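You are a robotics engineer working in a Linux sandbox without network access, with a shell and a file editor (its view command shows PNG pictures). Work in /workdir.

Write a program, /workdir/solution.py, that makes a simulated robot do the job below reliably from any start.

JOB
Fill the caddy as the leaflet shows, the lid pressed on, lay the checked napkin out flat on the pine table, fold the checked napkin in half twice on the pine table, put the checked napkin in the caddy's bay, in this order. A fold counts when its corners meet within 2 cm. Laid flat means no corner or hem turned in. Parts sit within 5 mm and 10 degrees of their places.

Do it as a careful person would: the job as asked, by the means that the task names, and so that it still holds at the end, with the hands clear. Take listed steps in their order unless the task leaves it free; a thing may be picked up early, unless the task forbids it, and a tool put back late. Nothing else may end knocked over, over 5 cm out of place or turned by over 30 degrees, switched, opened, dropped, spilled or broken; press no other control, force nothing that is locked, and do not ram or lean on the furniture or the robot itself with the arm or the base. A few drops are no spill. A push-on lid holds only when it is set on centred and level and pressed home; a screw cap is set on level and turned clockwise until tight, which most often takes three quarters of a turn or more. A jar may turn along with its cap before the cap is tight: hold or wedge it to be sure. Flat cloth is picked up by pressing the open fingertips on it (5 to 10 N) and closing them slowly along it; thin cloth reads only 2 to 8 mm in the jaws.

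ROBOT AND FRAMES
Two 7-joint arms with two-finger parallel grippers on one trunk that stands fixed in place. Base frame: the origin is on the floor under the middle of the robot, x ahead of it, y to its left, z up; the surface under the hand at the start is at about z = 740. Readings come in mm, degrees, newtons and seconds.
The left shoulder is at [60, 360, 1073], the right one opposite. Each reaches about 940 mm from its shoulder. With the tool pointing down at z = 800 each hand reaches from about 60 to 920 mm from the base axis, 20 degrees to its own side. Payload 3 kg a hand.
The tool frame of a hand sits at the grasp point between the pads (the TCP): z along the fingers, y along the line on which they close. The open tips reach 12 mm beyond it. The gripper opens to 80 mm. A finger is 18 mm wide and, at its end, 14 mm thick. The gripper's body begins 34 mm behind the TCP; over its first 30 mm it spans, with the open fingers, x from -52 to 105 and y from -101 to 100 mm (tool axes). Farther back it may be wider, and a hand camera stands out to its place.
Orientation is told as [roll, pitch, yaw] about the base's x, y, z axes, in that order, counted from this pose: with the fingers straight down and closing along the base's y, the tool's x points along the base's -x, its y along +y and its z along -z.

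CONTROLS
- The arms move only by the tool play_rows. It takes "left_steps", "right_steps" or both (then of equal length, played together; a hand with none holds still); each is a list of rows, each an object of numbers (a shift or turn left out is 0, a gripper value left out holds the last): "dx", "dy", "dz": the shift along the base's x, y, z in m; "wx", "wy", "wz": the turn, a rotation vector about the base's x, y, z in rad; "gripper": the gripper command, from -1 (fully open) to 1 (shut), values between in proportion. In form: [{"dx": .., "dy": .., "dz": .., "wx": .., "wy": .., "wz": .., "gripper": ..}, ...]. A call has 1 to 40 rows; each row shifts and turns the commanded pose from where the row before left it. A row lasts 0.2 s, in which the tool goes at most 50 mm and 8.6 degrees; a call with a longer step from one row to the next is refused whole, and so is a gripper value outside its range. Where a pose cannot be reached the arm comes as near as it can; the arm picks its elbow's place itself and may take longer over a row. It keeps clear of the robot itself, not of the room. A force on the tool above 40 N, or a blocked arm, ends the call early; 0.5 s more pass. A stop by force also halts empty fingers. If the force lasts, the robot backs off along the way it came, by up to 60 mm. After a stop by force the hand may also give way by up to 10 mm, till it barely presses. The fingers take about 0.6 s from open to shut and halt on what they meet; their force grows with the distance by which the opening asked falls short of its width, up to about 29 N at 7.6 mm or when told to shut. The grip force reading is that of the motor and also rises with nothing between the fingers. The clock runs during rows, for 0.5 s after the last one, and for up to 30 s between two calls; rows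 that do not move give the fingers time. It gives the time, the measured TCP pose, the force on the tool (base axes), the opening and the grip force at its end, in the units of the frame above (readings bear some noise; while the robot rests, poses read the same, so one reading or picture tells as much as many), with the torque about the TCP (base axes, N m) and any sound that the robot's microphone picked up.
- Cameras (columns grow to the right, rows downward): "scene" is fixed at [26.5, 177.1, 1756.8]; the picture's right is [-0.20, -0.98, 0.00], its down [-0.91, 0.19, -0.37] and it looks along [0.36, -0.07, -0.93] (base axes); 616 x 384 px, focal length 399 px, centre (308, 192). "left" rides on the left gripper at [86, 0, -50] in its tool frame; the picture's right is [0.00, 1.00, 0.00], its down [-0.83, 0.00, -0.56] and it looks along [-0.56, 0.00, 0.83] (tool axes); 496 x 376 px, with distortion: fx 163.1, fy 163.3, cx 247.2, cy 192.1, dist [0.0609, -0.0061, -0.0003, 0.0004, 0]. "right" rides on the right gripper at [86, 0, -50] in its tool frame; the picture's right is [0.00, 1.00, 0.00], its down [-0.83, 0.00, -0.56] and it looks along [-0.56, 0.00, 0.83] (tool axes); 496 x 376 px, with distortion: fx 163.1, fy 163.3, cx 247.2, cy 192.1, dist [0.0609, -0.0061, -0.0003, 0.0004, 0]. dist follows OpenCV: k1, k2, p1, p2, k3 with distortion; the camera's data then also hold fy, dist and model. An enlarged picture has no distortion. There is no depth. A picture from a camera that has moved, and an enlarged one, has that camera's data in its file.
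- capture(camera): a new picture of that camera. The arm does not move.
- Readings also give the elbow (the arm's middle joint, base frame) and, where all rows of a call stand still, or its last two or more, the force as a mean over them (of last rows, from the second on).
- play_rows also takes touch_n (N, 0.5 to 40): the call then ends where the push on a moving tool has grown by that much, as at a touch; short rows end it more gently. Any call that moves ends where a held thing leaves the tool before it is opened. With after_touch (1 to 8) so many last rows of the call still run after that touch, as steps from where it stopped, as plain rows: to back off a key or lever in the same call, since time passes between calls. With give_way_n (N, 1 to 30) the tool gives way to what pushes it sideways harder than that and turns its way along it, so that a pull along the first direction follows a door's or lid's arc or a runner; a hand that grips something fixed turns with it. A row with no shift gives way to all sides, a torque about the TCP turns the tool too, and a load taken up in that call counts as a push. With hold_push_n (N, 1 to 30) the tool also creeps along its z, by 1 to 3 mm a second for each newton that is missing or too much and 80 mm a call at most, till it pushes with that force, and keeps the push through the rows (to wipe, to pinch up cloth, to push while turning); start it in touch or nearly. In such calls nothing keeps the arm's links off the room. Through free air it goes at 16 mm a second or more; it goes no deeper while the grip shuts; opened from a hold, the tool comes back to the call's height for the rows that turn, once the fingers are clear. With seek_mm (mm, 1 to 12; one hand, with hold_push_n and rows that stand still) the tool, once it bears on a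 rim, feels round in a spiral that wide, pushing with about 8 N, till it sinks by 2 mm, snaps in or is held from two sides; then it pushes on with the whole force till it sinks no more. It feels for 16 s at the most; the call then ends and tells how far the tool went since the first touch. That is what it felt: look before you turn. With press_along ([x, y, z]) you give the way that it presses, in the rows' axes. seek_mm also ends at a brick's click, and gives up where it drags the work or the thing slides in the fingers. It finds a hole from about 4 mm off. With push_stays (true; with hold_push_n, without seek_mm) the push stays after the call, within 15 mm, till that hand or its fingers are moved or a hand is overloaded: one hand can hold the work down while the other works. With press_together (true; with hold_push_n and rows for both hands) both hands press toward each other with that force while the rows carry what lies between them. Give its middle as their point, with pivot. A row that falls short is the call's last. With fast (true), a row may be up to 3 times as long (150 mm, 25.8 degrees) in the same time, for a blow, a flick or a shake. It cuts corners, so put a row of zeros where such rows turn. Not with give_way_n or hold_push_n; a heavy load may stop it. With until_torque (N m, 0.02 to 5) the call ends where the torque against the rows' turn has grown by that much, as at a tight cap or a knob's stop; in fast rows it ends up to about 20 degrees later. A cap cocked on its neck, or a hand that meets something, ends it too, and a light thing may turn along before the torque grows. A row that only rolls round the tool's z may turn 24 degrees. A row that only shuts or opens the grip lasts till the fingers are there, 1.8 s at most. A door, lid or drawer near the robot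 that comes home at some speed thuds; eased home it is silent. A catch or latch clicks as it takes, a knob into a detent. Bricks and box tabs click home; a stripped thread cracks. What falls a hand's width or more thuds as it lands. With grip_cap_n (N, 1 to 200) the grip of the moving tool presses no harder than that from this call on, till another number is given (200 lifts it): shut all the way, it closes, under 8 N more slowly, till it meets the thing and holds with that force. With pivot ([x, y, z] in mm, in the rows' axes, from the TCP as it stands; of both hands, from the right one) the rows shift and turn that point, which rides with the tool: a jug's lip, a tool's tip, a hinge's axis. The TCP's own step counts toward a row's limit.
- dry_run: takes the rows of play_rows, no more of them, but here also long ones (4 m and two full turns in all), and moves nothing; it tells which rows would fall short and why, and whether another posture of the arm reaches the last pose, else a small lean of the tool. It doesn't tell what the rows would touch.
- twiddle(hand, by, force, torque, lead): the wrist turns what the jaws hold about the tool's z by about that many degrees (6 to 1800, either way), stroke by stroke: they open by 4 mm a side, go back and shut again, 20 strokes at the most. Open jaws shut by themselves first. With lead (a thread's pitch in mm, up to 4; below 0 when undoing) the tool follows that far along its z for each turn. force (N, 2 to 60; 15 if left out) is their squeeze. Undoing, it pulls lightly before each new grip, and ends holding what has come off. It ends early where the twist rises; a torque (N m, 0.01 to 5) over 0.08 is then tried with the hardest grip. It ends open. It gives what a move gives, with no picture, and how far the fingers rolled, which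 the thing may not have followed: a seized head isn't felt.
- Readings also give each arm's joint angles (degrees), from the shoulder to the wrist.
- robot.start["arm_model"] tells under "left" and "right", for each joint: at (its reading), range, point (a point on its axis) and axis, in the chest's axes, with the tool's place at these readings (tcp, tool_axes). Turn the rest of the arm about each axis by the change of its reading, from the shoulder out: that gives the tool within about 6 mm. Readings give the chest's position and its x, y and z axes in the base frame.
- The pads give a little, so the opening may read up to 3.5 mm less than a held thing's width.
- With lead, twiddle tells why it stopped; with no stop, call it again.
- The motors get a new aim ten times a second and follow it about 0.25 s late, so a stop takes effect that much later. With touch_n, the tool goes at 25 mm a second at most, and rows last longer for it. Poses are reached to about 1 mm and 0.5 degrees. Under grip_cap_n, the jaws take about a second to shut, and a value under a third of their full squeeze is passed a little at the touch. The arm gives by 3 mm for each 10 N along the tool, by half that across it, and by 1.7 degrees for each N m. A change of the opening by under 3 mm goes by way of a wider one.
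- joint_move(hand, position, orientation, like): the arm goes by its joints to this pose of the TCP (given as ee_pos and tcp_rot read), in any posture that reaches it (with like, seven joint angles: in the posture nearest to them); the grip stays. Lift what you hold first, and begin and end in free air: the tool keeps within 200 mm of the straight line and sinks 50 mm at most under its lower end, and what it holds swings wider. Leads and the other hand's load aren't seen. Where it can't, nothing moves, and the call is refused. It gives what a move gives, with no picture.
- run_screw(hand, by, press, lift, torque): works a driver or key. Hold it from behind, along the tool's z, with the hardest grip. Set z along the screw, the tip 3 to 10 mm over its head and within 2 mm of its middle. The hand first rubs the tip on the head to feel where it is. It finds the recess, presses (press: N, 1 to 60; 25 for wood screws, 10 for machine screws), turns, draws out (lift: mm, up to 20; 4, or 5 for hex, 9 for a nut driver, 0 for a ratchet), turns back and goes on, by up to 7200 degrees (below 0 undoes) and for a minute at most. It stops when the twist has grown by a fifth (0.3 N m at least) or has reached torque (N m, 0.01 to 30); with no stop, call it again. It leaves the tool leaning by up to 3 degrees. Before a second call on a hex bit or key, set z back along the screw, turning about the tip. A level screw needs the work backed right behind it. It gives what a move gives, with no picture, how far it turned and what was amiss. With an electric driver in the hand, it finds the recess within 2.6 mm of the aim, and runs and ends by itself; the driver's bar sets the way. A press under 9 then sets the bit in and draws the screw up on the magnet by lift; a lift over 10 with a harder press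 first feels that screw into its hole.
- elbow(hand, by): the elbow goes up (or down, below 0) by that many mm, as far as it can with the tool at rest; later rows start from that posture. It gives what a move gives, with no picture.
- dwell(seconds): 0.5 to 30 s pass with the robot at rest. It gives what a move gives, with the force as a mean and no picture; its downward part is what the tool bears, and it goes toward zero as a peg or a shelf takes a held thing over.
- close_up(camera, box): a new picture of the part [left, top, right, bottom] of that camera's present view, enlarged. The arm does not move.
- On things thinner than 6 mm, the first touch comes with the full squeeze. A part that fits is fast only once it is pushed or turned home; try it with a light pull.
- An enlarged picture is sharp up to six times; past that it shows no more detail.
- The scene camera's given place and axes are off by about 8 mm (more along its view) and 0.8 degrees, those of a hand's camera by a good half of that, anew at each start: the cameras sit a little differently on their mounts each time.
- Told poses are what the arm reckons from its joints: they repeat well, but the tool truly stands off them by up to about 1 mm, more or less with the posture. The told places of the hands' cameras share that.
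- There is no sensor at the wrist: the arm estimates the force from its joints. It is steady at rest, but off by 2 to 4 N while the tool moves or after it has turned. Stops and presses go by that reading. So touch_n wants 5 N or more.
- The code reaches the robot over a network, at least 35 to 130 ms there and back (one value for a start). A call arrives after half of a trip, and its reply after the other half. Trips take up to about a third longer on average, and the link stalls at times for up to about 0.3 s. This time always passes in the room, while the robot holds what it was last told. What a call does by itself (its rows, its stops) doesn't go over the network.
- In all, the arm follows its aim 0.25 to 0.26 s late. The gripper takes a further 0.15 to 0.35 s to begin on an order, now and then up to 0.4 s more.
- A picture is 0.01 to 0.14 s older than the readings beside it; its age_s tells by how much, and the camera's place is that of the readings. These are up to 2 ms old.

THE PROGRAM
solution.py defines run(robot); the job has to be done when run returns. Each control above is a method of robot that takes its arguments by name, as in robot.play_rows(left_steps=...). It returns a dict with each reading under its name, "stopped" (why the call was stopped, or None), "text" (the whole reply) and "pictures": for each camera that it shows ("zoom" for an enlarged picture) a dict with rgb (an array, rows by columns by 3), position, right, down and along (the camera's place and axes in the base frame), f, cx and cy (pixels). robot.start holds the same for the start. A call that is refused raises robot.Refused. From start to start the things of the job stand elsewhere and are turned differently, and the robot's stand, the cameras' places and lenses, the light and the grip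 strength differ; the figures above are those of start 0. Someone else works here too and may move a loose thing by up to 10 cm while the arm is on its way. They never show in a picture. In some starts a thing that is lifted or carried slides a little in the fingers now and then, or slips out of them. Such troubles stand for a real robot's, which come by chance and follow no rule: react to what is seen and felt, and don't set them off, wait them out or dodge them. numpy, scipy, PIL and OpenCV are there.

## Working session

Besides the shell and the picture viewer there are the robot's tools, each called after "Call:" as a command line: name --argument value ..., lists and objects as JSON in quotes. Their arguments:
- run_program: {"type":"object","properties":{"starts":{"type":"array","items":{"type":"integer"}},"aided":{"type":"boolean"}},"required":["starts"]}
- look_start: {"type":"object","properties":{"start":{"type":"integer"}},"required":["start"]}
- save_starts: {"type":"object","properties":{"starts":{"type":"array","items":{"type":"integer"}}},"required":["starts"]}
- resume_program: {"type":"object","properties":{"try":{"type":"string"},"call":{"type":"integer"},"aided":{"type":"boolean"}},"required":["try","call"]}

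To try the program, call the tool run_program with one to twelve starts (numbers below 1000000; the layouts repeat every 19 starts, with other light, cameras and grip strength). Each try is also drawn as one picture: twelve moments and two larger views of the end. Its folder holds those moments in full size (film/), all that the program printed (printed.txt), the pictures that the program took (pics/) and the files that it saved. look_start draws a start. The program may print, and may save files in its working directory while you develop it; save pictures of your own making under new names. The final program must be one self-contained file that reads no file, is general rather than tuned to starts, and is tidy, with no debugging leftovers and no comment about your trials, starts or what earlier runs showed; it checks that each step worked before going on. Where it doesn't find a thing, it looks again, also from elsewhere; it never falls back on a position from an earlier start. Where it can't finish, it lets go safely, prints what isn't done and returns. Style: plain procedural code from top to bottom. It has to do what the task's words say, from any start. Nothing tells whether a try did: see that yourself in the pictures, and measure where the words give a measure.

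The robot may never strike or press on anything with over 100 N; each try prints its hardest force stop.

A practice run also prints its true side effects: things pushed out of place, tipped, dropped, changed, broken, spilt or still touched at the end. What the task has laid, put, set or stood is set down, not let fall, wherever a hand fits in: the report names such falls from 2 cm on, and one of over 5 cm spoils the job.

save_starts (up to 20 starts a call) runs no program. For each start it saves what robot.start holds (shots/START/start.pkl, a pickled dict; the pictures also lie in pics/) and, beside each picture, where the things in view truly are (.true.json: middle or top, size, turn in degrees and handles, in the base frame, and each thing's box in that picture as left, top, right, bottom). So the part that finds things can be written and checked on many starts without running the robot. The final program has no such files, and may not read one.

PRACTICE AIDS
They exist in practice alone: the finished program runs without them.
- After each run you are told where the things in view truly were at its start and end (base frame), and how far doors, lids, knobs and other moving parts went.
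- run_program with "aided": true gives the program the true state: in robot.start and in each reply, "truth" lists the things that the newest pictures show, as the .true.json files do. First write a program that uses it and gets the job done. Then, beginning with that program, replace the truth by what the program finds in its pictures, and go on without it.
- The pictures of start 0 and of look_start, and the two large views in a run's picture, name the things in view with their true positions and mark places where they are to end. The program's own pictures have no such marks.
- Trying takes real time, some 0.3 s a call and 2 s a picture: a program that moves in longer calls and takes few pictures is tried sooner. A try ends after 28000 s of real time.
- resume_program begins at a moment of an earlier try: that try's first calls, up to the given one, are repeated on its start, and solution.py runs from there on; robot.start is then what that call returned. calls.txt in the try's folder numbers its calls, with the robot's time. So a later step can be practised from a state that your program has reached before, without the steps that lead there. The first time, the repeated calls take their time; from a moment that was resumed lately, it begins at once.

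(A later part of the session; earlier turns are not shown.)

View /workdir/v/scene0.png

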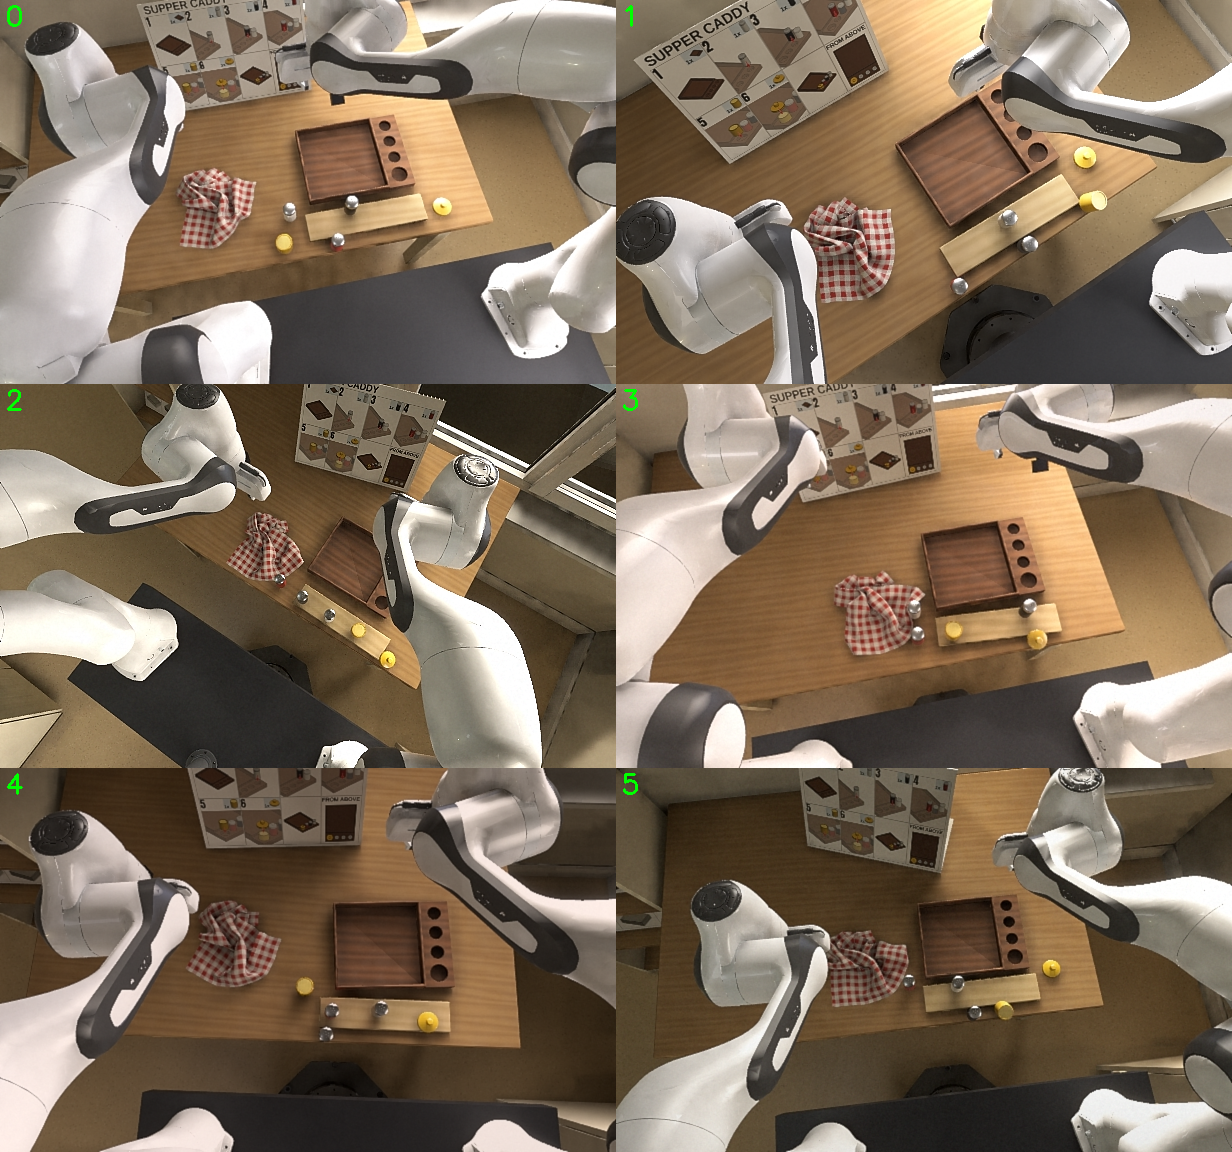

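View /workdir/v/scene6.png

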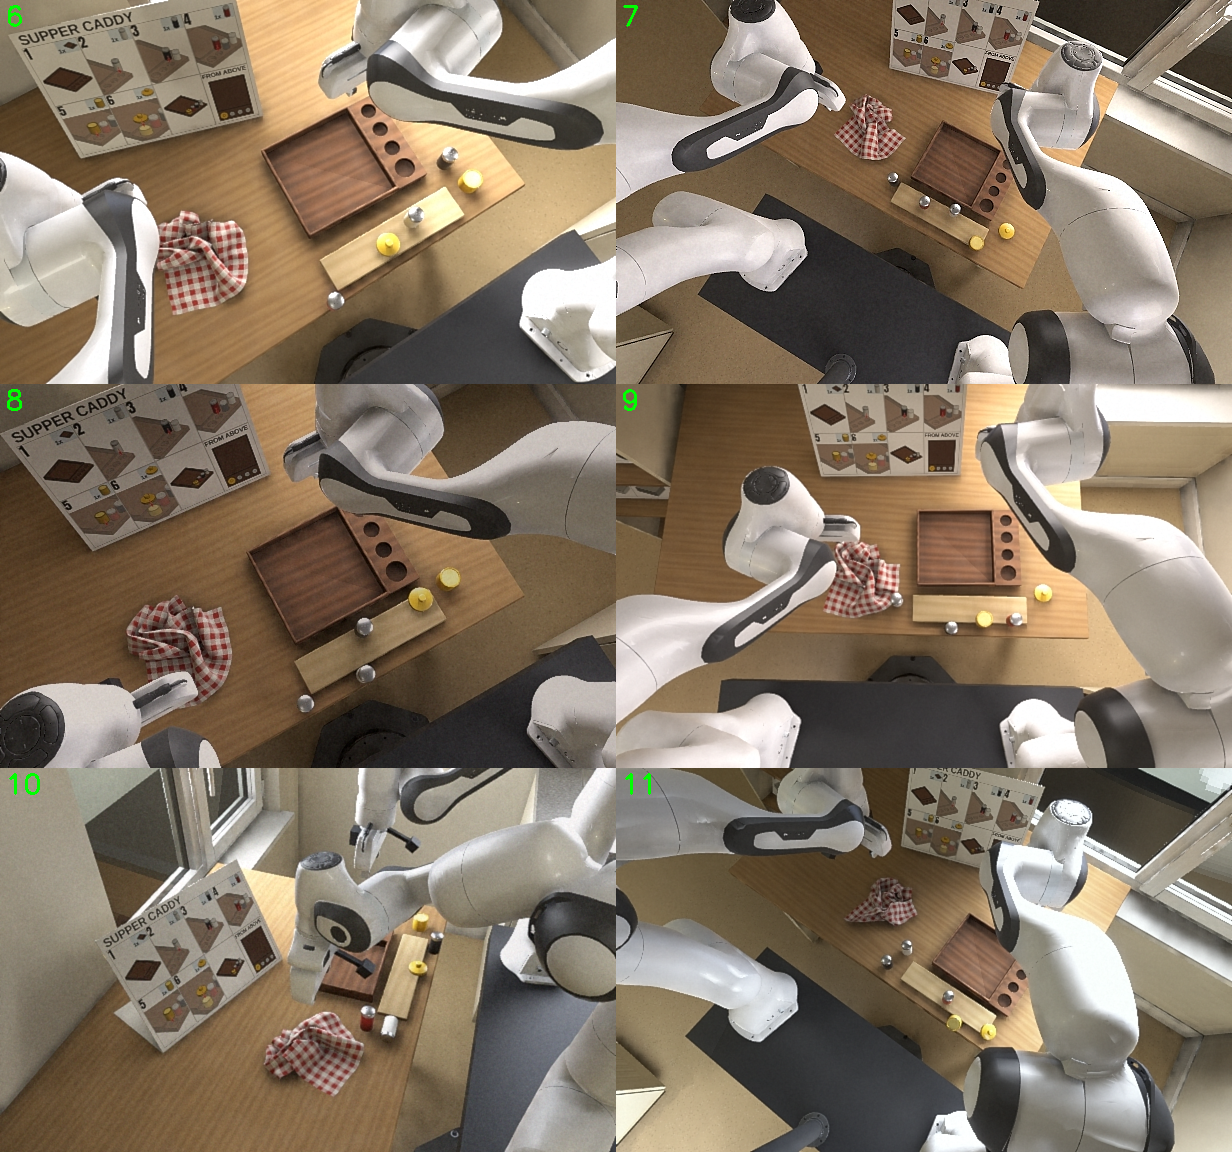

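View /workdir/v/scene12.png

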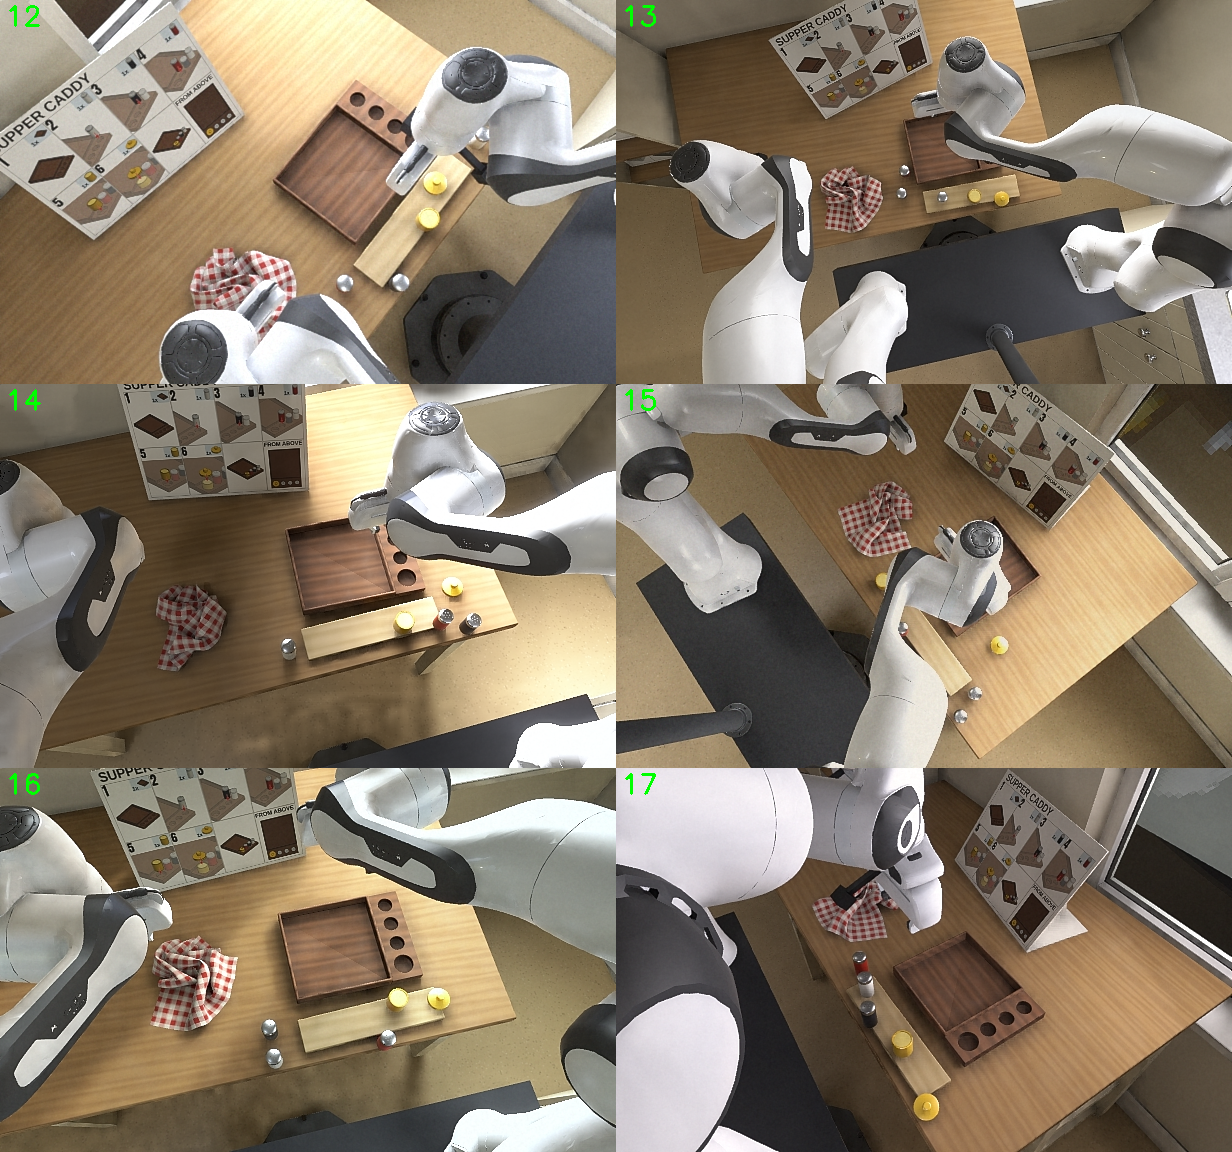

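```bash
cd /workdir; cat > solution.py <<'E'
import numpy as np
def run(robot):
    r=robot.close_up(camera='scene', box=[0,0,290,170])
    print(r['text']); print({k:(v if k!='rgb' else v.shape) for k,v in r['pictures']['zoom'].items()})
    r=robot.close_up(camera='scene', box=[0,0,140,90])
    r=robot.close_up(camera='scene', box=[120,0,260,90])
    r=robot.close_up(camera='scene', box=[40,75,180,165])
    r=robot.close_up(camera='scene', box=[140,50,280,140])
    r=robot.close_up(camera='scene', box=[140,190,280,320])
    r=robot.close_up(camera='scene', box=[360,130,500,270])
    r=robot.close_up(camera='right', box=[0,0,248,188])
    print(r['text']); print({k:(v if k!='rgb' else v.shape) for k,v in r['pictures']['zoom'].items()})
    r=robot.play_rows(left_steps=[{'dz':0.01}])
    print(r['text']); print(r.keys(), r['pictures'].keys())
    print([k for k in dir(robot) if not k.startswith('_')])
    r=robot.dry_run(left_steps=[{'dx':0.8}])
    print(r)
    for k in robot.start['truth']: print(k)
E
```

```text
(no output)
```

Call:
run_program --starts '[6]' --aided true

```text
start 6: the program ran to its end; ended at 1 s after 10 calls; force stops 0; side effects: none; picture: runs/002_start6/film.png
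truly, at the start (base frame, mm): supper caddy middle [548.0, -150.0, 755.0], turned -93.0 degrees; chili shaker middle [305.0, 29.0, 772.0], turned -173.0 degrees; salt shaker middle [362.0, -202.0, 784.0], turned -150.0 degrees; pepper shaker middle [432.0, -343.0, 772.0], turned 155.0 degrees; butter pot middle [365.0, -359.0, 761.0], turned -88.0 degrees; butter pot lid middle [345.0, -131.0, 765.0], turned -79.0 degrees; checked napkin middle [552.0, 226.0, 757.0], its own corners [[584.0, 255.0, 741.0], [640.0, 205.0, 759.0], [558.0, 131.0, 741.0], [460.0, 323.0, 744.0]], 32% lying open; pine table top [695.0, 150.0, 740.0], turned 90.0 degrees; caddy's bay top [549.0, -114.0, 746.0], turned 87.0 degrees; shaker board middle [353.0, -150.0, 746.0], turned -92.0 degrees; caddy leaflet middle [899.0, 111.0, 873.0], turned -108.0 degrees
truly, at the end (base frame, mm): supper caddy middle [548.0, -150.0, 755.0], turned -93.0 degrees; chili shaker middle [305.0, 29.0, 772.0], turned -173.0 degrees; salt shaker middle [362.0, -202.0, 784.0], turned -150.0 degrees; pepper shaker middle [432.0, -343.0, 772.0], turned 155.0 degrees; butter pot middle [365.0, -359.0, 761.0], turned -88.0 degrees; butter pot lid middle [345.0, -131.0, 765.0], turned -79.0 degrees; checked napkin middle [552.0, 226.0, 757.0], its own corners [[584.0, 255.0, 741.0], [640.0, 205.0, 759.0], [558.0, 131.0, 741.0], [460.0, 323.0, 744.0]], 32% lying open; pine table top [695.0, 150.0, 740.0], turned 90.0 degrees; caddy's bay top [549.0, -114.0, 746.0], turned 87.0 degrees; shaker board middle [353.0, -150.0, 746.0], turned -92.0 degrees
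42.0], 'yaw': -88.0, 'tilt': 0, 'foot_top_z': [740.0, 782.0]}, {'name': 'butter pot lid', 'centre': [345.0, -131.0, 765.0], 'size': [49.0, 49.0, 27.0], 'yaw': -79.0, 'tilt': 0, 'foot_top_z': [752.0, 779.0]}, {'name': 'checked napkin', 'centre': [552.0, 226.0, 757.0], 'corners': [[429.0, 172.0, 759.0], [561.0, 120.0, 745.0], [641.0, 267.0, 741.0], [460.0, 323.0, 744.0]], 'top_z': 793.0, 'own_corners': [[584.0, 255.0, 741.0], [640.0, 205.0, 759.0], [558.0, 131.0, 741.0], [460.0, 323.0, 744.0]], 'lies_open': 0.32}, {'name': 'pine table', 'top': [695.0, 150.0, 740.0], 'size': [1220.0, 780.0], 'yaw': 90.0}, {'name': "caddy's bay", 'top': [549.0, -114.0, 746.0], 'size': [208.0, 208.0], 'yaw': 87.0}, {'name': 'shaker board', 'centre': [353.0, -150.0, 746.0], 'size': [320.0, 75.0, 12.0], 'yaw': -92.0, 'tilt': 0, 'foot_top_z': [740.0, 752.0]}], 'pictures': {}}
{'name': 'supper caddy', 'centre': [548.0, -150.0, 755.0], 'size': [294.0, 222.0, 30.0], 'yaw': -93.0, 'tilt': 0, 'foot_top_z': [740.0, 770.0]}
{'name': 'chili shaker', 'centre': [305.0, 29.0, 772.0], 'size': [32.0, 32.0, 64.0], 'yaw': -173.0, 'tilt': 0, 'foot_top_z': [740.0, 804.0]}
{'name': 'salt shaker', 'centre': [362.0, -202.0, 784.0], 'size': [32.0, 32.0, 64.0], 'yaw': -150.0, 'tilt': 0, 'foot_top_z': [752.0, 816.0]}
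{'name': 'pepper shaker', 'centre': [432.0, -343.0, 772.0], 'size': [32.0, 32.0, 64.0], 'yaw': 155.0, 'tilt': 0, 'foot_top_z': [740.0, 804.0]}
{'name': 'butter pot', 'centre': [365.0, -359.0, 761.0], 'size': [42.0, 42.0, 42.0], 'yaw': -88.0, 'tilt': 0, 'foot_top_z': [740.0, 782.0]}
{'name': 'butter pot lid', 'centre': [345.0, -131.0, 765.0], 'size': [49.0, 49.0, 27.0], 'yaw': -79.0, 'tilt': 0, 'foot_top_z': [752.0, 779.0]}
{'name': 'checked napkin', 'centre': [552.0, 226.0, 757.0], 'corners': [[429.0, 172.0, 759.0], [561.0, 120.0, 745.0], [641.0, 267.0, 741.0], [460.0, 323.0, 744.0]], 'top_z': 793.0, 'own_corners': [[584.0, 255.0, 741.0], [640.0, 205.0, 759.0], [558.0, 131.0, 741.0], [460.0, 323.0, 744.0]], 'lies_open': 0.32}
{'name': 'pine table', 'top': [695.0, 150.0, 740.0], 'size': [1220.0, 780.0], 'yaw': 90.0}
{'name': "caddy's bay", 'top': [549.0, -114.0, 746.0], 'size': [208.0, 208.0], 'yaw': 87.0}
{'name': 'shaker board', 'centre': [353.0, -150.0, 746.0], 'size': [320.0, 75.0, 12.0], 'yaw': -92.0, 'tilt': 0, 'foot_top_z': [740.0, 752.0]}
{'name': 'caddy leaflet', 'centre': [899.0, 111.0, 873.0], 'size': [420.0, 193.0, 265.0], 'yaw': -108.0, 'tilt': 0, 'foot_top_z': [740.0, 1005.0]}
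```

```bash
cd /workdir; ls -R runs; cut -c1-700 runs/002_start6/printed.txt | head -80; cat runs/002_start6/calls.txt
```

```text
runs:
002_start6

runs/002_start6:
calls.txt
film
film.png
pics
printed.txt
solution.py

runs/002_start6/film:
00_0s.png
01_0s.png
02_0s.png
03_0s.png
04_0s.png
05_0s.png
06_1s.png
07_1s.png
08_1s.png
09_1s.png
10_1s.png
11_1s.png

runs/002_start6/pics:
000_left.json
000_left.png
000_right.json
000_right.png
000_scene.json
000_scene.png
001_zoom.json
001_zoom.png
002_zoom.json
002_zoom.png
003_zoom.json
003_zoom.png
004_zoom.json
004_zoom.png
005_zoom.json
005_zoom.png
006_zoom.json
006_zoom.png
007_zoom.json
007_zoom.png
008_zoom.json
008_zoom.png
2.12 times; it has an f, cx and cy of its own
{'position': array([ 264.9,  100.6, 1816.6]), 'right': array([-0.5235, -0.852 ,  0.    ]), 'down': array([-0.8203,  0.504 , -0.2702]), 'along': array([ 0.2302, -0.1415, -0.9628]), 'f': 1068.3, 'cx': 654.2, 'cy': 407.8, 'age_s': 0.021, 'rgb': (384, 616, 3)}
2.13 times; it has an f, cx and cy of its own
{'position': array([ 480.2, -200.4, 1123. ]), 'right': array([1.3e-03, 1.0e+00, 1.0e-04]), 'down': array([ 0.8243, -0.0011,  0.5661]), 'along': array([ 5.661e-01, -7.000e-04, -8.243e-01]), 'f': 347.1, 'cx': 487.9, 'cy': 382.9, 'age_s': 0.026, 'rgb': (375, 496, 3)}
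t: 1.4
left_ee_pos: [568.2, 307.4, 1070.2]
left_tcp_rot: [0.0, 0.0, 0.0]
left_contact_force: [-0.5, 0.9, -1.6]
left_ft_torque: [-0.23, -0.04, -0.14]
left_finger_gap: 79.9
left_finger_force: 0.0
left_joint angles: [2.6, -6.1, 3.3, 125.8, 0.4, 60.3, 5.6]
left_elbow: [108.2, 353.2, 1396.0]
right_ee_pos: [566.0, -199.9, 1071.9]
right_tcp_rot: [0.0, -0.1, 0.0]
right_contact_force: [0.2, -0.1, 0.7]
right_ft_torque: [0.08, 0.08, 0.05]
right_finger_gap: 79.9
right_finger_force: 0.0
right_joint angles: [12.2, -2.9, 5.2, 121.9, 0.3, 60.9, 17.3]
right_elbow: [123.1, -339.0, 1393.2]
left joints allow a turn about the tool's z of: [210.0, -110.0]
chest position: [-0.0, 0.1, 1073.1]
chest axes: [[1.0, 0.0, -0.0001], [0.0, 1.0, 0.0], [0.0001, 0.0, 1.0]]
dict_keys(['stopped', 'text', 't', 'left_ee_pos', 'left_tcp_rot', 'left_contact_force', 'left_ft_torque', 'left_finger_gap', 'left_finger_force', 'left_joint angles', 'left_elbow', 'right_ee_pos', 'right_tcp_rot', 'right_contact_force', 'right_ft_torque', 'right_finger_gap', 'right_finger_force', 'right_joint angles', 'right_elbow', "left joints allow a turn about the tool's z of", 'chest position', 'chest axes', 'truth', 'pictures']) dict_keys([])
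['Refused', 'start']
{'stopped': None, 'text': 'left hand would fall short: row 1 (row 1: the arm is stretched; short by 532.0 mm and 0.0 degrees; no clear posture reaches the last pose from here)', 'left hand would fall short': 'row 1 (row 1: the arm is stretched; short by 532.0 mm and 0.0 degrees; no clear posture reaches the last pose from here)', 'truth': [{'name': 'supper caddy', 'centre': [548.0, -150.0, 755.0], 'size': [294.0, 222.0, 30.0], 'yaw': -93.0, 'tilt': 0, 'foot_top_z': [740.0, 770.0]}, {'name': 'chili shaker', 'centre': [305.0, 29.0, 772.0], 'size': [32.0, 32.0, 64.0], 'yaw': -173.0, 'tilt': 0, 'foot_top_z': [740.0, 804.0]}, {'name': 'salt shaker', 'centre': [362.0, -202.0, 784.0], 'size': [32.0
{'name': 'supper caddy', 'centre': [548.0, -150.0, 755.0], 'size': [294.0, 222.0, 30.0], 'yaw': -93.0, 'tilt': 0, 'foot_top_z': [740.0, 770.0]}
{'name': 'chili shaker', 'centre': [305.0, 29.0, 772.0], 'size': [32.0, 32.0, 64.0], 'yaw': -173.0, 'tilt': 0, 'foot_top_z': [740.0, 804.0]}
{'name': 'salt shaker', 'centre': [362.0, -202.0, 784.0], 'size': [32.0, 32.0, 64.0], 'yaw': -150.0, 'tilt': 0, 'foot_top_z': [752.0, 816.0]}
{'name': 'pepper shaker', 'centre': [432.0, -343.0, 772.0], 'size': [32.0, 32.0, 64.0], 'yaw': 155.0, 'tilt': 0, 'foot_top_z': [740.0, 804.0]}
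{'name': 'butter pot', 'centre': [365.0, -359.0, 761.0], 'size': [42.0, 42.0, 42.0], 'yaw': -88.0, 'tilt': 0, 'foot_top_z': [740.0, 782.0]}
{'name': 'butter pot lid', 'centre': [345.0, -131.0, 765.0], 'size': [49.0, 49.0, 27.0], 'yaw': -79.0, 'tilt': 0, 'foot_top_z': [752.0, 779.0]}
{'name': 'checked napkin', 'centre': [552.0, 226.0, 757.0], 'corners': [[429.0, 172.0, 759.0], [561.0, 120.0, 745.0], [641.0, 267.0, 741.0], [460.0, 323.0, 744.0]], 'top_z': 793.0, 'own_corners': [[584.0, 255.0, 741.0], [640.0, 205.0, 759.0], [558.0, 131.0, 741.0], [460.0, 323.0, 744.0]], 'lies_open': 0.32}
{'name': 'pine table', 'top': [695.0, 150.0, 740.0], 'size': [1220.0, 780.0], 'yaw': 90.0}
{'name': "caddy's bay", 'top': [549.0, -114.0, 746.0], 'size': [208.0, 208.0], 'yaw': 87.0}
{'name': 'shaker board', 'centre': [353.0, -150.0, 746.0], 'size': [320.0, 75.0, 12.0], 'yaw': -92.0, 'tilt': 0, 'foot_top_z': [740.0, 752.0]}
{'name': 'caddy leaflet', 'centre': [899.0, 111.0, 873.0], 'size': [420.0, 193.0, 265.0], 'yaw': -108.0, 'tilt': 0, 'foot_top_z': [740.0, 1005.0]}
1 0.1 s close_up
2 0.2 s close_up
3 0.2 s close_up
4 0.3 s close_up
5 0.4 s close_up
6 0.5 s close_up
7 0.5 s close_up
8 0.6 s close_up
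9 1.4 s play_rows
10 1.4 s dry_run
```

```bash
cd /workdir; python3 -c "
import cv2,numpy as np
L=[cv2.resize(cv2.imread(f'runs/002_start6/pics/00{i}_zoom.png'),(800,500),interpolation=cv2.INTER_CUBIC) for i in (2,3,4,5,6,7)]
cv2.imwrite('v/a.png',np.vstack([np.hstack(L[i:i+2]) for i in (0,2,4)]))"
```

```text
(no output)
```

View /workdir/v/a.png

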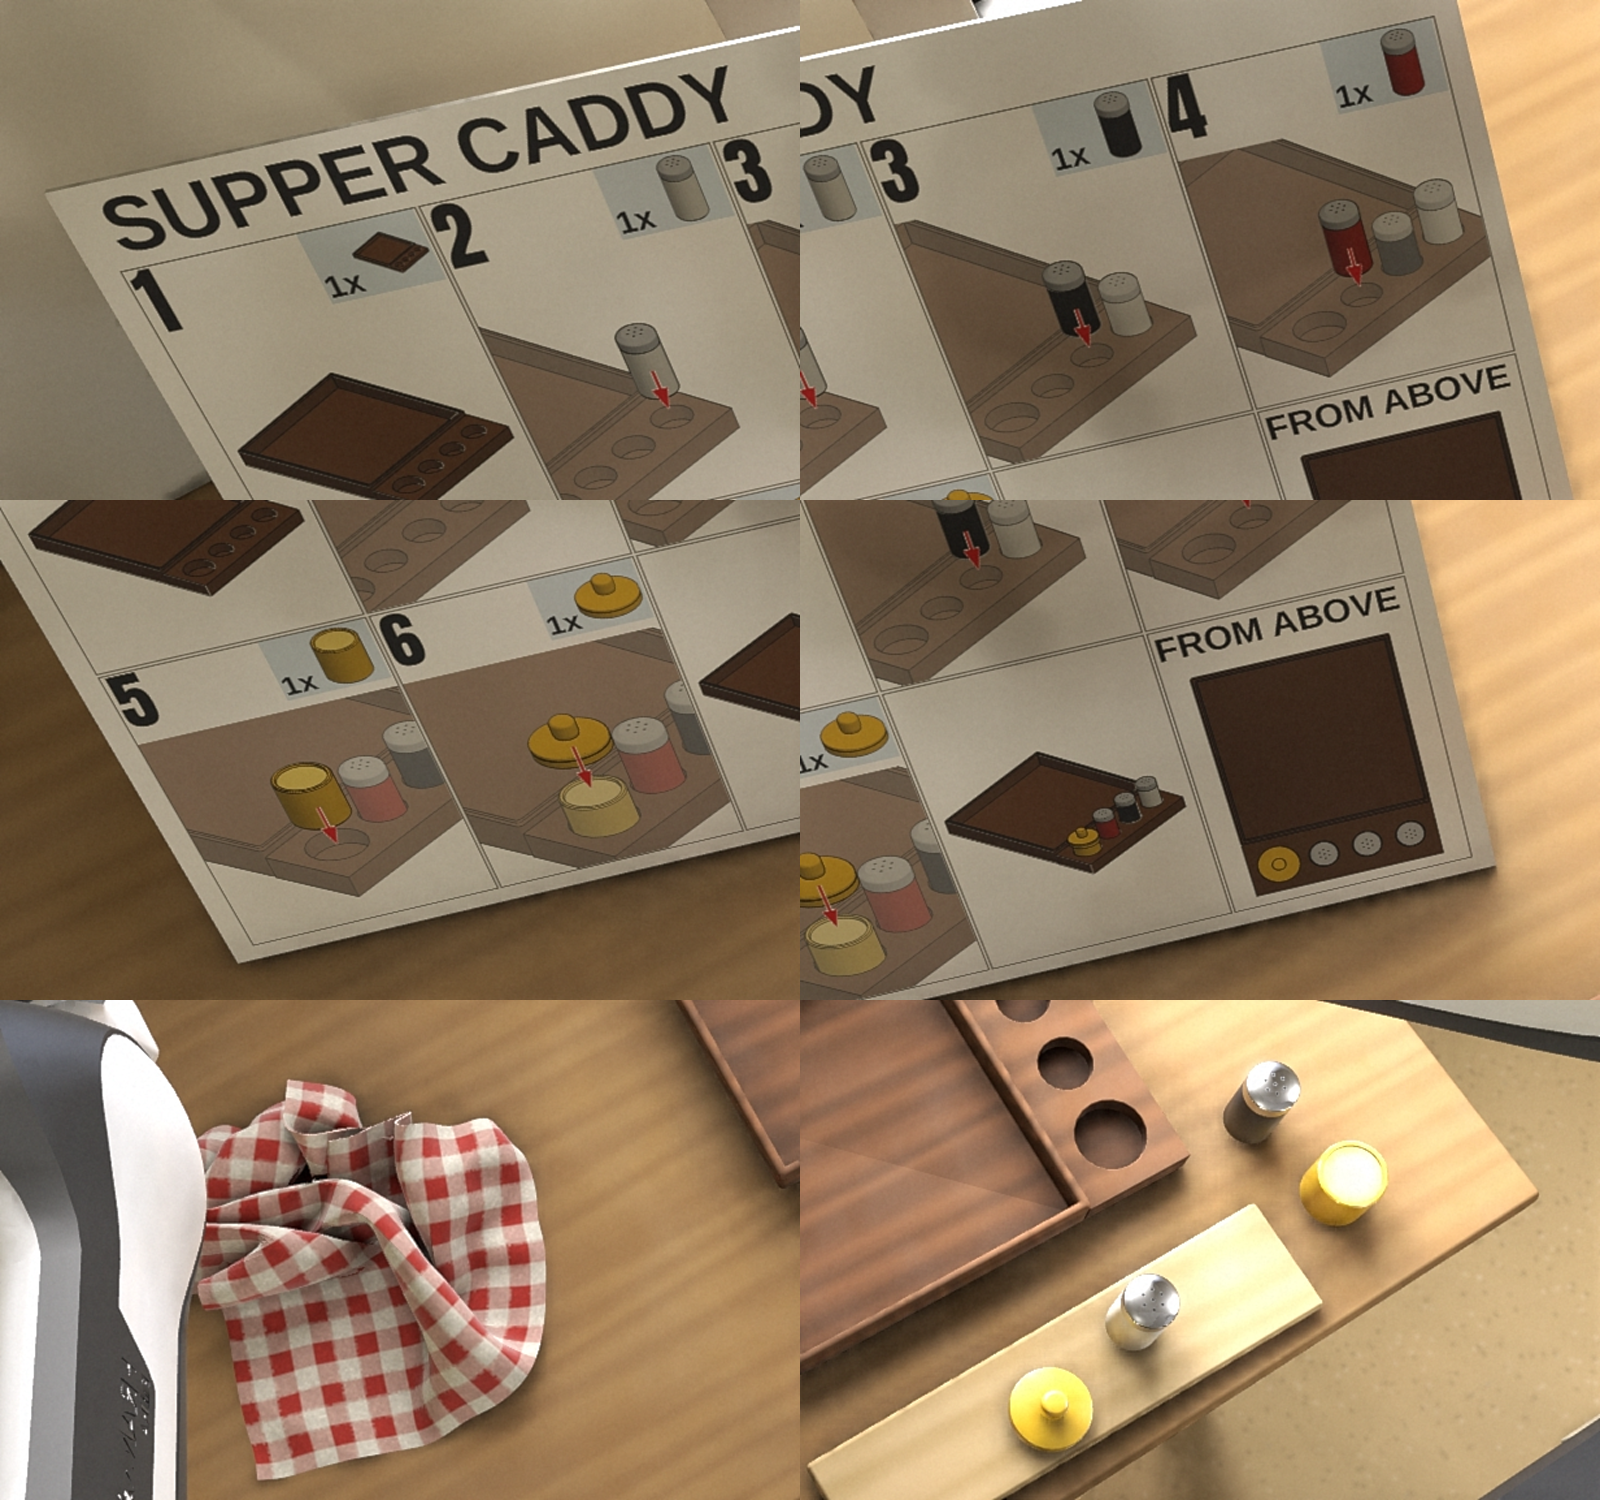

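```bash
cd /workdir; mkdir -p src; cat > src/lib.py <<'E'
import time
import numpy as np
import cv2
from scipy.spatial.transform import Rotation as Rot

DOWN = np.diag([-1.0, 1.0, -1.0])
UP = np.array([0.0, 0.0, 1.0])
S = {}

def call(name, **args):
    reply = getattr(S['robot'], name)(**args)
    if 'left_ee_pos' in reply:
        S['last'] = reply
    if 'truth' in reply: S['truth'] = {t['name']: t for t in reply['truth']}
    return reply

def begin(robot):
    S['robot'] = robot; S['last'] = robot.start
    if 'truth' in robot.start: S['truth'] = {t['name']: t for t in robot.start['truth']}
    if 'left_ee_pos' not in robot.start: call('dwell', seconds=0.5)

def turn(axis, deg):
    axis = np.asarray(axis, float)
    return Rot.from_rotvec(axis / np.linalg.norm(axis) * np.radians(deg)).as_matrix()

def tool(yaw=0.0, pitch=0.0, roll=0.0):
    return Rot.from_euler('xyz', [roll, pitch, yaw], degrees=True).as_matrix() @ DOWN

def pos(hand):
    return np.array(S['last'][hand + '_ee_pos'], float)

def rot(hand):
    return Rot.from_euler('xyz', S['last'][hand + '_tcp_rot'], degrees=True).as_matrix() @ DOWN

def gap(hand):
    return S['last'][hand + '_finger_gap']

def grip_value(mm):
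    return float(np.clip(1 - mm / 40.0, -1, 1))

def row(d=(0, 0, 0), w=(0, 0, 0), g=None):
    r = dict(zip(('dx', 'dy', 'dz', 'wx', 'wy', 'wz'), [float(v) / 1000 for v in d] + [float(v) for v in w]))
    if g is not None:
        r['gripper'] = grip_value(g)
    return r

def go(legs, step=45.0, spin=8.0, **opts):
    """legs: list of {hand: (p, R, gap)}"""
    hands = sorted({h for leg in legs for h in leg})
    at = {h: (pos(h), rot(h)) for h in hands}
    rows = {h: [] for h in hands}
    for leg in legs:
        d, w, g, n = {}, {}, {}, 1
        for h in hands:
            p, R, g[h] = (tuple(leg.get(h, ())) + (None,) * 3)[:3]
            p = at[h][0] if p is None else np.asarray(p, float)
            R = at[h][1] if R is None else R
            d[h], w[h] = p - at[h][0], Rot.from_matrix(R @ at[h][1].T).as_rotvec()
            n = max(n, int(np.ceil(np.linalg.norm(d[h]) / step)), int(np.ceil(np.degrees(np.linalg.norm(w[h])) / spin)))
            at[h] = (p, R)
        for h in hands:
            rows[h] += [row(d[h] / n, w[h] / n, g[h])] * n
    for i in range(0, len(rows[hands[0]]), 40):
        reply = call('play_rows', **{h + '_steps': rows[h][i:i + 40] for h in hands}, **opts)
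        if reply['stopped']:
            print('stopped:', reply['stopped'])
            break
    return reply

def move(hand, p=None, R=None, g=None, **opts):
    return go([{hand: (p, R, g)}], **opts)

def rep(tag, hand='left'):
    l = S['last']
    n = S.get('truth', {}).get('checked napkin', {})
    print(tag, 't', l['t'], l[hand + '_ee_pos'], l[hand + '_tcp_rot'], 'F', l[hand + '_contact_force'], 'gap', gap(hand), l[hand + '_finger_force'], l['stopped'], '|', np.array(n.get('own_corners', [])).astype(int).tolist(), n.get('lies_open'), n.get('top_z'))

def project(pic, P):
    d = np.asarray(P, float) - pic['position']
    z = d @ pic['along']
    return np.stack([pic['cx'] + pic['f'] * (d @ pic['right']) / z, pic['cy'] + pic['f'] * (d @ pic['down']) / z], -1)

def snap(cam, P, half):
    base = S.setdefault('cams', {}).get(cam)
    if base is None or cam != 'scene':
        base = call('capture', camera=cam)['pictures'][cam]; S['cams'][cam] = base
    u = project(base, P); h, w = base['rgb'].shape[:2]
    r = half * base['f'] / ((np.asarray(P) - base['position']) @ base['along'])
    box = [int(max(0, u[0] - r * w / h)), int(max(0, u[1] - r)), int(min(w, u[0] + r * w / h)), int(min(h, u[1] + r))]
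    return call('close_up', camera=cam, box=box)['pictures']['zoom']

def corners():
    return np.array(S['truth']['checked napkin']['own_corners'])
E
cat > src/e1.py <<'E'
def run(robot):
    begin(robot)
    C = corners(); mid = np.array(S['truth']['checked napkin']['centre'])
    c = C[3]
    u = mid - c; u[2] = 0; u /= np.linalg.norm(u)
    p = c + u * 28
    yaw = np.degrees(np.arctan2(u[1], u[0]))
    print('yaw', yaw)
    R = tool(yaw)
    move('left', [p[0], p[1], 800], R, 30); rep('above')
    call('capture', camera='left')
    move('left', [p[0], p[1], 760], R); rep('near')
    move('left', [p[0], p[1], 745], R, touch_n=5, step=3); rep('touch')
    r = call('play_rows', left_steps=[row()] * 3 + [row(g=g) for g in np.linspace(27, 0, 10)] + [row()] * 3, hold_push_n=7); rep('shut'); print(r['text'])
    call('close_up', camera='left', box=[180, 200, 320, 306])
    move('left', pos('left') + [0, 0, 60], step=20); rep('lift')
    call('close_up', camera='left', box=[120, 150, 380, 346])
    move('left', [mid[0] - 30, mid[1], 1000], step=30); rep('lift')
    call('capture', camera='scene')
    move('left', [mid[0] - 30, mid[1], 1280], tool(0), step=30); rep('lift')
    move('right', [mid[0] - 30, mid[1] - 380, 1000], tool(90, -56)); rep('look', 'right')
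    call('capture', camera='right'); rep('hang')
    call('capture', camera='left')
    call('capture', camera='scene')
E
cat > b.sh <<'E'
#!/bin/bash
cd /workdir; cat src/lib.py "$@" > solution.py; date
E
chmod +x b.sh; ./b.sh src/e1.py
```

```text
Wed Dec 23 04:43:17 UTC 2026
```

Call:
run_program --starts '[6]' --aided true

```text
start 6: the program ran to its end; ended at 26 s after 15 calls; force stops 0; side effects: none; picture: runs/003_start6/film.png
truly, at the start (base frame, mm): supper caddy middle [548.0, -150.0, 755.0], turned -93.0 degrees; chili shaker middle [305.0, 29.0, 772.0], turned -173.0 degrees; salt shaker middle [362.0, -202.0, 784.0], turned -150.0 degrees; pepper shaker middle [432.0, -343.0, 772.0], turned 155.0 degrees; butter pot middle [365.0, -359.0, 761.0], turned -88.0 degrees; butter pot lid middle [345.0, -131.0, 765.0], turned -79.0 degrees; checked napkin middle [552.0, 226.0, 757.0], its own corners [[584.0, 255.0, 741.0], [640.0, 205.0, 759.0], [558.0, 131.0, 741.0], [460.0, 323.0, 744.0]], 32% lying open; pine table top [695.0, 150.0, 740.0], turned 90.0 degrees; caddy's bay top [549.0, -114.0, 746.0], turned 87.0 degrees; shaker board middle [353.0, -150.0, 746.0], turned -92.0 degrees; caddy leaflet middle [899.0, 111.0, 873.0], turned -108.0 degrees
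truly, at the end (base frame, mm): supper caddy middle [548.0, -150.0, 755.0], turned -93.0 degrees; chili shaker middle [305.0, 29.0, 772.0], turned -173.0 degrees; salt shaker middle [362.0, -202.0, 784.0], turned -150.0 degrees; pepper shaker middle [432.0, -343.0, 772.0], turned 155.0 degrees; butter pot middle [365.0, -359.0, 761.0], turned -88.0 degrees; butter pot lid middle [345.0, -131.0, 765.0], turned -79.0 degrees; checked napkin middle [549.0, 228.0, 757.0], its own corners [[584.0, 255.0, 741.0], [640.0, 205.0, 760.0], [563.0, 123.0, 741.0], [462.0, 329.0, 750.0]], 32% lying open; pine table top [695.0, 150.0, 740.0], turned 90.0 degrees; caddy's bay top [549.0, -114.0, 746.0], turned 87.0 degrees; shaker board middle [353.0, -150.0, 746.0], turned -92.0 degrees
, -0.1, -46.4] F [1.5, -0.2, 1.6] gap 29.9 0.1 None | [[584, 255, 741], [640, 205, 759], [558, 131, 741], [460, 323, 744]] 0.32 793.0
stopped: stopped in row 4 (left hand): the force on the tool changed by as much as was asked; the commanded pose now lies on the row's line, as far along as the tool got
touch t 4.3 [479.6, 302.6, 754.1] [0.0, -0.1, -46.4] F [-0.4, 0.6, 0.6] gap 29.9 0.1 stopped in row 4 (left hand): the force on the tool changed by as much as was asked; the commanded pose now lies on the row's line, as far along as the tool got | [[584, 255, 741], [640, 205, 759], [558, 131, 741], [460, 323, 744]] 0.32 793.0
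shut t 15.9 [480.1, 302.5, 753.7] [0.1, 0.1, -46.8] F [-3.2, 1.1, 14.1] gap 2.2 0.2 None | [[584, 255, 741], [640, 205, 760], [563, 123, 741], [471, 324, 752]] 0.32 795.0
t: 15.9
left_ee_pos: [480.1, 302.5, 753.7]
left_tcp_rot: [0.1, 0.1, -46.8]
left_contact_force: [-3.2, 1.1, 14.1]
left_mean force: [-0.77, 1.08, 6.94]
left_ft_torque: [-0.13, -0.06, -0.13]
left_finger_gap: 2.2
left_finger_force: 0.2
left_joint angles: [4.7, 23.6, 1.9, 148.5, -6.0, 8.0, -34.4]
left_elbow: [261.1, 341.1, 1330.0]
right_ee_pos: [565.7, -200.0, 1072.1]
right_tcp_rot: [0.0, -0.1, 0.0]
right_contact_force: [1.8, 0.1, 1.3]
right_mean force: [2.5, -0.91, 1.25]
right_ft_torque: [-0.04, 0.23, 0.13]
right_finger_gap: 79.9
right_finger_force: 0.2
right_joint angles: [12.2, -2.9, 5.3, 121.9, 0.3, 60.9, 17.3]
right_elbow: [123.1, -339.0, 1393.2]
left joints allow a turn about the tool's z of: [220.0, -210.0]
chest position: [-0.2, 0.0, 1073.1]
chest axes: [[1.0, 0.0, 0.0001], [0.0, 1.0, 0.0001], [-0.0001, -0.0001, 1.0]]
lift t 17.7 [479.1, 302.6, 811.3] [0.0, 0.2, -46.7] F [0.1, 1.4, -1.0] gap 0.0 32.1 None | [[584, 255, 741], [640, 205, 760], [563, 123, 741], [462, 329, 750]] 0.32 795.0
lift t 19.7 [522.1, 226.2, 1000.6] [0.0, 0.3, -46.7] F [-0.7, 1.9, -0.6] gap 0.0 31.6 None | [[584, 255, 741], [640, 205, 760], [563, 123, 741], [462, 329, 750]] 0.32 795.0
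lift t 22.3 [521.9, 226.0, 1279.2] [-0.1, -0.3, 0.3] F [-2.2, 1.3, -3.8] gap 0.0 31.6 None | [[584, 255, 741], [640, 205, 760], [563, 123, 741], [462, 329, 750]] 0.32 795.0
look t 25.5 [521.8, -154.7, 1001.2] [-0.7, -56.1, 90.7] F [1.1, 0.7, 3.5] gap 79.9 0.0 None | [[584, 255, 741], [640, 205, 760], [563, 123, 741], [462, 329, 750]] 0.32 795.0
hang t 25.5 [521.7, 226.1, 1279.3] [-0.1, -0.2, 0.1] F [-2.3, 0.5, -1.8] gap 0.0 31.5 None | [[584, 255, 741], [640, 205, 760], [563, 123, 741], [462, 329, 750]] 0.32 795.0
```

```bash
cd /workdir; d=$(ls -d runs/* | tail -1); cat $d/printed.txt; cat $d/calls.txt; ls $d/pics
```

```text
yaw -46.51540790002213
above t 2.1 [479.3, 303.1, 800.4] [0.1, -0.1, -46.5] F [1.3, 1.9, 0.5] gap 29.9 0.0 None | [[584, 255, 741], [640, 205, 759], [558, 131, 741], [460, 323, 744]] 0.32 793.0
near t 2.9 [479.9, 302.7, 760.0] [0.0, -0.1, -46.4] F [1.5, -0.2, 1.6] gap 29.9 0.1 None | [[584, 255, 741], [640, 205, 759], [558, 131, 741], [460, 323, 744]] 0.32 793.0
stopped: stopped in row 4 (left hand): the force on the tool changed by as much as was asked; the commanded pose now lies on the row's line, as far along as the tool got
touch t 4.3 [479.6, 302.6, 754.1] [0.0, -0.1, -46.4] F [-0.4, 0.6, 0.6] gap 29.9 0.1 stopped in row 4 (left hand): the force on the tool changed by as much as was asked; the commanded pose now lies on the row's line, as far along as the tool got | [[584, 255, 741], [640, 205, 759], [558, 131, 741], [460, 323, 744]] 0.32 793.0
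shut t 15.9 [480.1, 302.5, 753.7] [0.1, 0.1, -46.8] F [-3.2, 1.1, 14.1] gap 2.2 0.2 None | [[584, 255, 741], [640, 205, 760], [563, 123, 741], [471, 324, 752]] 0.32 795.0
t: 15.9
left_ee_pos: [480.1, 302.5, 753.7]
left_tcp_rot: [0.1, 0.1, -46.8]
left_contact_force: [-3.2, 1.1, 14.1]
left_mean force: [-0.77, 1.08, 6.94]
left_ft_torque: [-0.13, -0.06, -0.13]
left_finger_gap: 2.2
left_finger_force: 0.2
left_joint angles: [4.7, 23.6, 1.9, 148.5, -6.0, 8.0, -34.4]
left_elbow: [261.1, 341.1, 1330.0]
right_ee_pos: [565.7, -200.0, 1072.1]
right_tcp_rot: [0.0, -0.1, 0.0]
right_contact_force: [1.8, 0.1, 1.3]
right_mean force: [2.5, -0.91, 1.25]
right_ft_torque: [-0.04, 0.23, 0.13]
right_finger_gap: 79.9
right_finger_force: 0.2
right_joint angles: [12.2, -2.9, 5.3, 121.9, 0.3, 60.9, 17.3]
right_elbow: [123.1, -339.0, 1393.2]
left joints allow a turn about the tool's z of: [220.0, -210.0]
chest position: [-0.2, 0.0, 1073.1]
chest axes: [[1.0, 0.0, 0.0001], [0.0, 1.0, 0.0001], [-0.0001, -0.0001, 1.0]]
lift t 17.7 [479.1, 302.6, 811.3] [0.0, 0.2, -46.7] F [0.1, 1.4, -1.0] gap 0.0 32.1 None | [[584, 255, 741], [640, 205, 760], [563, 123, 741], [462, 329, 750]] 0.32 795.0
lift t 19.7 [522.1, 226.2, 1000.6] [0.0, 0.3, -46.7] F [-0.7, 1.9, -0.6] gap 0.0 31.6 None | [[584, 255, 741], [640, 205, 760], [563, 123, 741], [462, 329, 750]] 0.32 795.0
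lift t 22.3 [521.9, 226.0, 1279.2] [-0.1, -0.3, 0.3] F [-2.2, 1.3, -3.8] gap 0.0 31.6 None | [[584, 255, 741], [640, 205, 760], [563, 123, 741], [462, 329, 750]] 0.32 795.0
look t 25.5 [521.8, -154.7, 1001.2] [-0.7, -56.1, 90.7] F [1.1, 0.7, 3.5] gap 79.9 0.0 None | [[584, 255, 741], [640, 205, 760], [563, 123, 741], [462, 329, 750]] 0.32 795.0
hang t 25.5 [521.7, 226.1, 1279.3] [-0.1, -0.2, 0.1] F [-2.3, 0.5, -1.8] gap 0.0 31.5 None | [[584, 255, 741], [640, 205, 760], [563, 123, 741], [462, 329, 750]] 0.32 795.0
1 2.1 s play_rows
2 2.1 s capture
3 2.9 s play_rows
4 4.3 s play_rows
5 15.9 s play_rows
6 16.0 s close_up
7 17.7 s play_rows
8 17.7 s close_up
9 19.7 s play_rows
10 19.8 s capture
11 22.3 s play_rows
12 25.5 s play_rows
13 25.6 s capture
14 25.6 s capture
15 25.7 s capture
000_left.json
000_left.png
000_right.json
000_right.png
000_scene.json
000_scene.png
002_left.json
002_left.png
007_zoom.json
007_zoom.png
009_zoom.json
009_zoom.png
011_scene.json
011_scene.png
015_right.json
015_right.png
016_left.json
016_left.png
017_scene.json
017_scene.png
```

```bash
cd /workdir; cat > m.py <<'E'
import sys,cv2,glob,numpy as np,os
# usage: m.py run cols width pics...
run=sys.argv[1]
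run=sorted(glob.glob('runs/*'))[-1] if run=='last' else (glob.glob(f'runs/{run}*')[0])
cols=int(sys.argv[2]); W=int(sys.argv[3]); H=int(W*0.76)
fs=[]
for a in sys.argv[4:]:
    fs+=sorted(glob.glob(f'{run}/{a}') or glob.glob(f'{run}/pics/{a}*.png'))
if not sys.argv[4:]: fs=[f for f in sorted(glob.glob(run+'/pics/*.png')) if '/000_' not in f]
ims=[]
for f in fs:
    im=cv2.imread(f); s=min(W/im.shape[1],H/im.shape[0]); im=cv2.resize(im,None,fx=s,fy=s,interpolation=cv2.INTER_AREA if s<1 else cv2.INTER_CUBIC)
    o=np.zeros((H,W,3),np.uint8); o[:min(H,im.shape[0]),:min(W,im.shape[1])]=im[:H,:W]
    cv2.putText(o,os.path.basename(f)[:-4],(3,16),0,0.55,(0,255,0),2); ims.append(o)
while len(ims)%cols: ims.append(ims[0]*0)
cv2.imwrite('v/a.png',np.vstack([np.hstack(ims[i:i+cols]) for i in range(0,len(ims),cols)]))
print(run,len(fs))
E
python3 m.py last 3 500 002 007 009 015 016 017
```

```text
runs/003_start6 6
```

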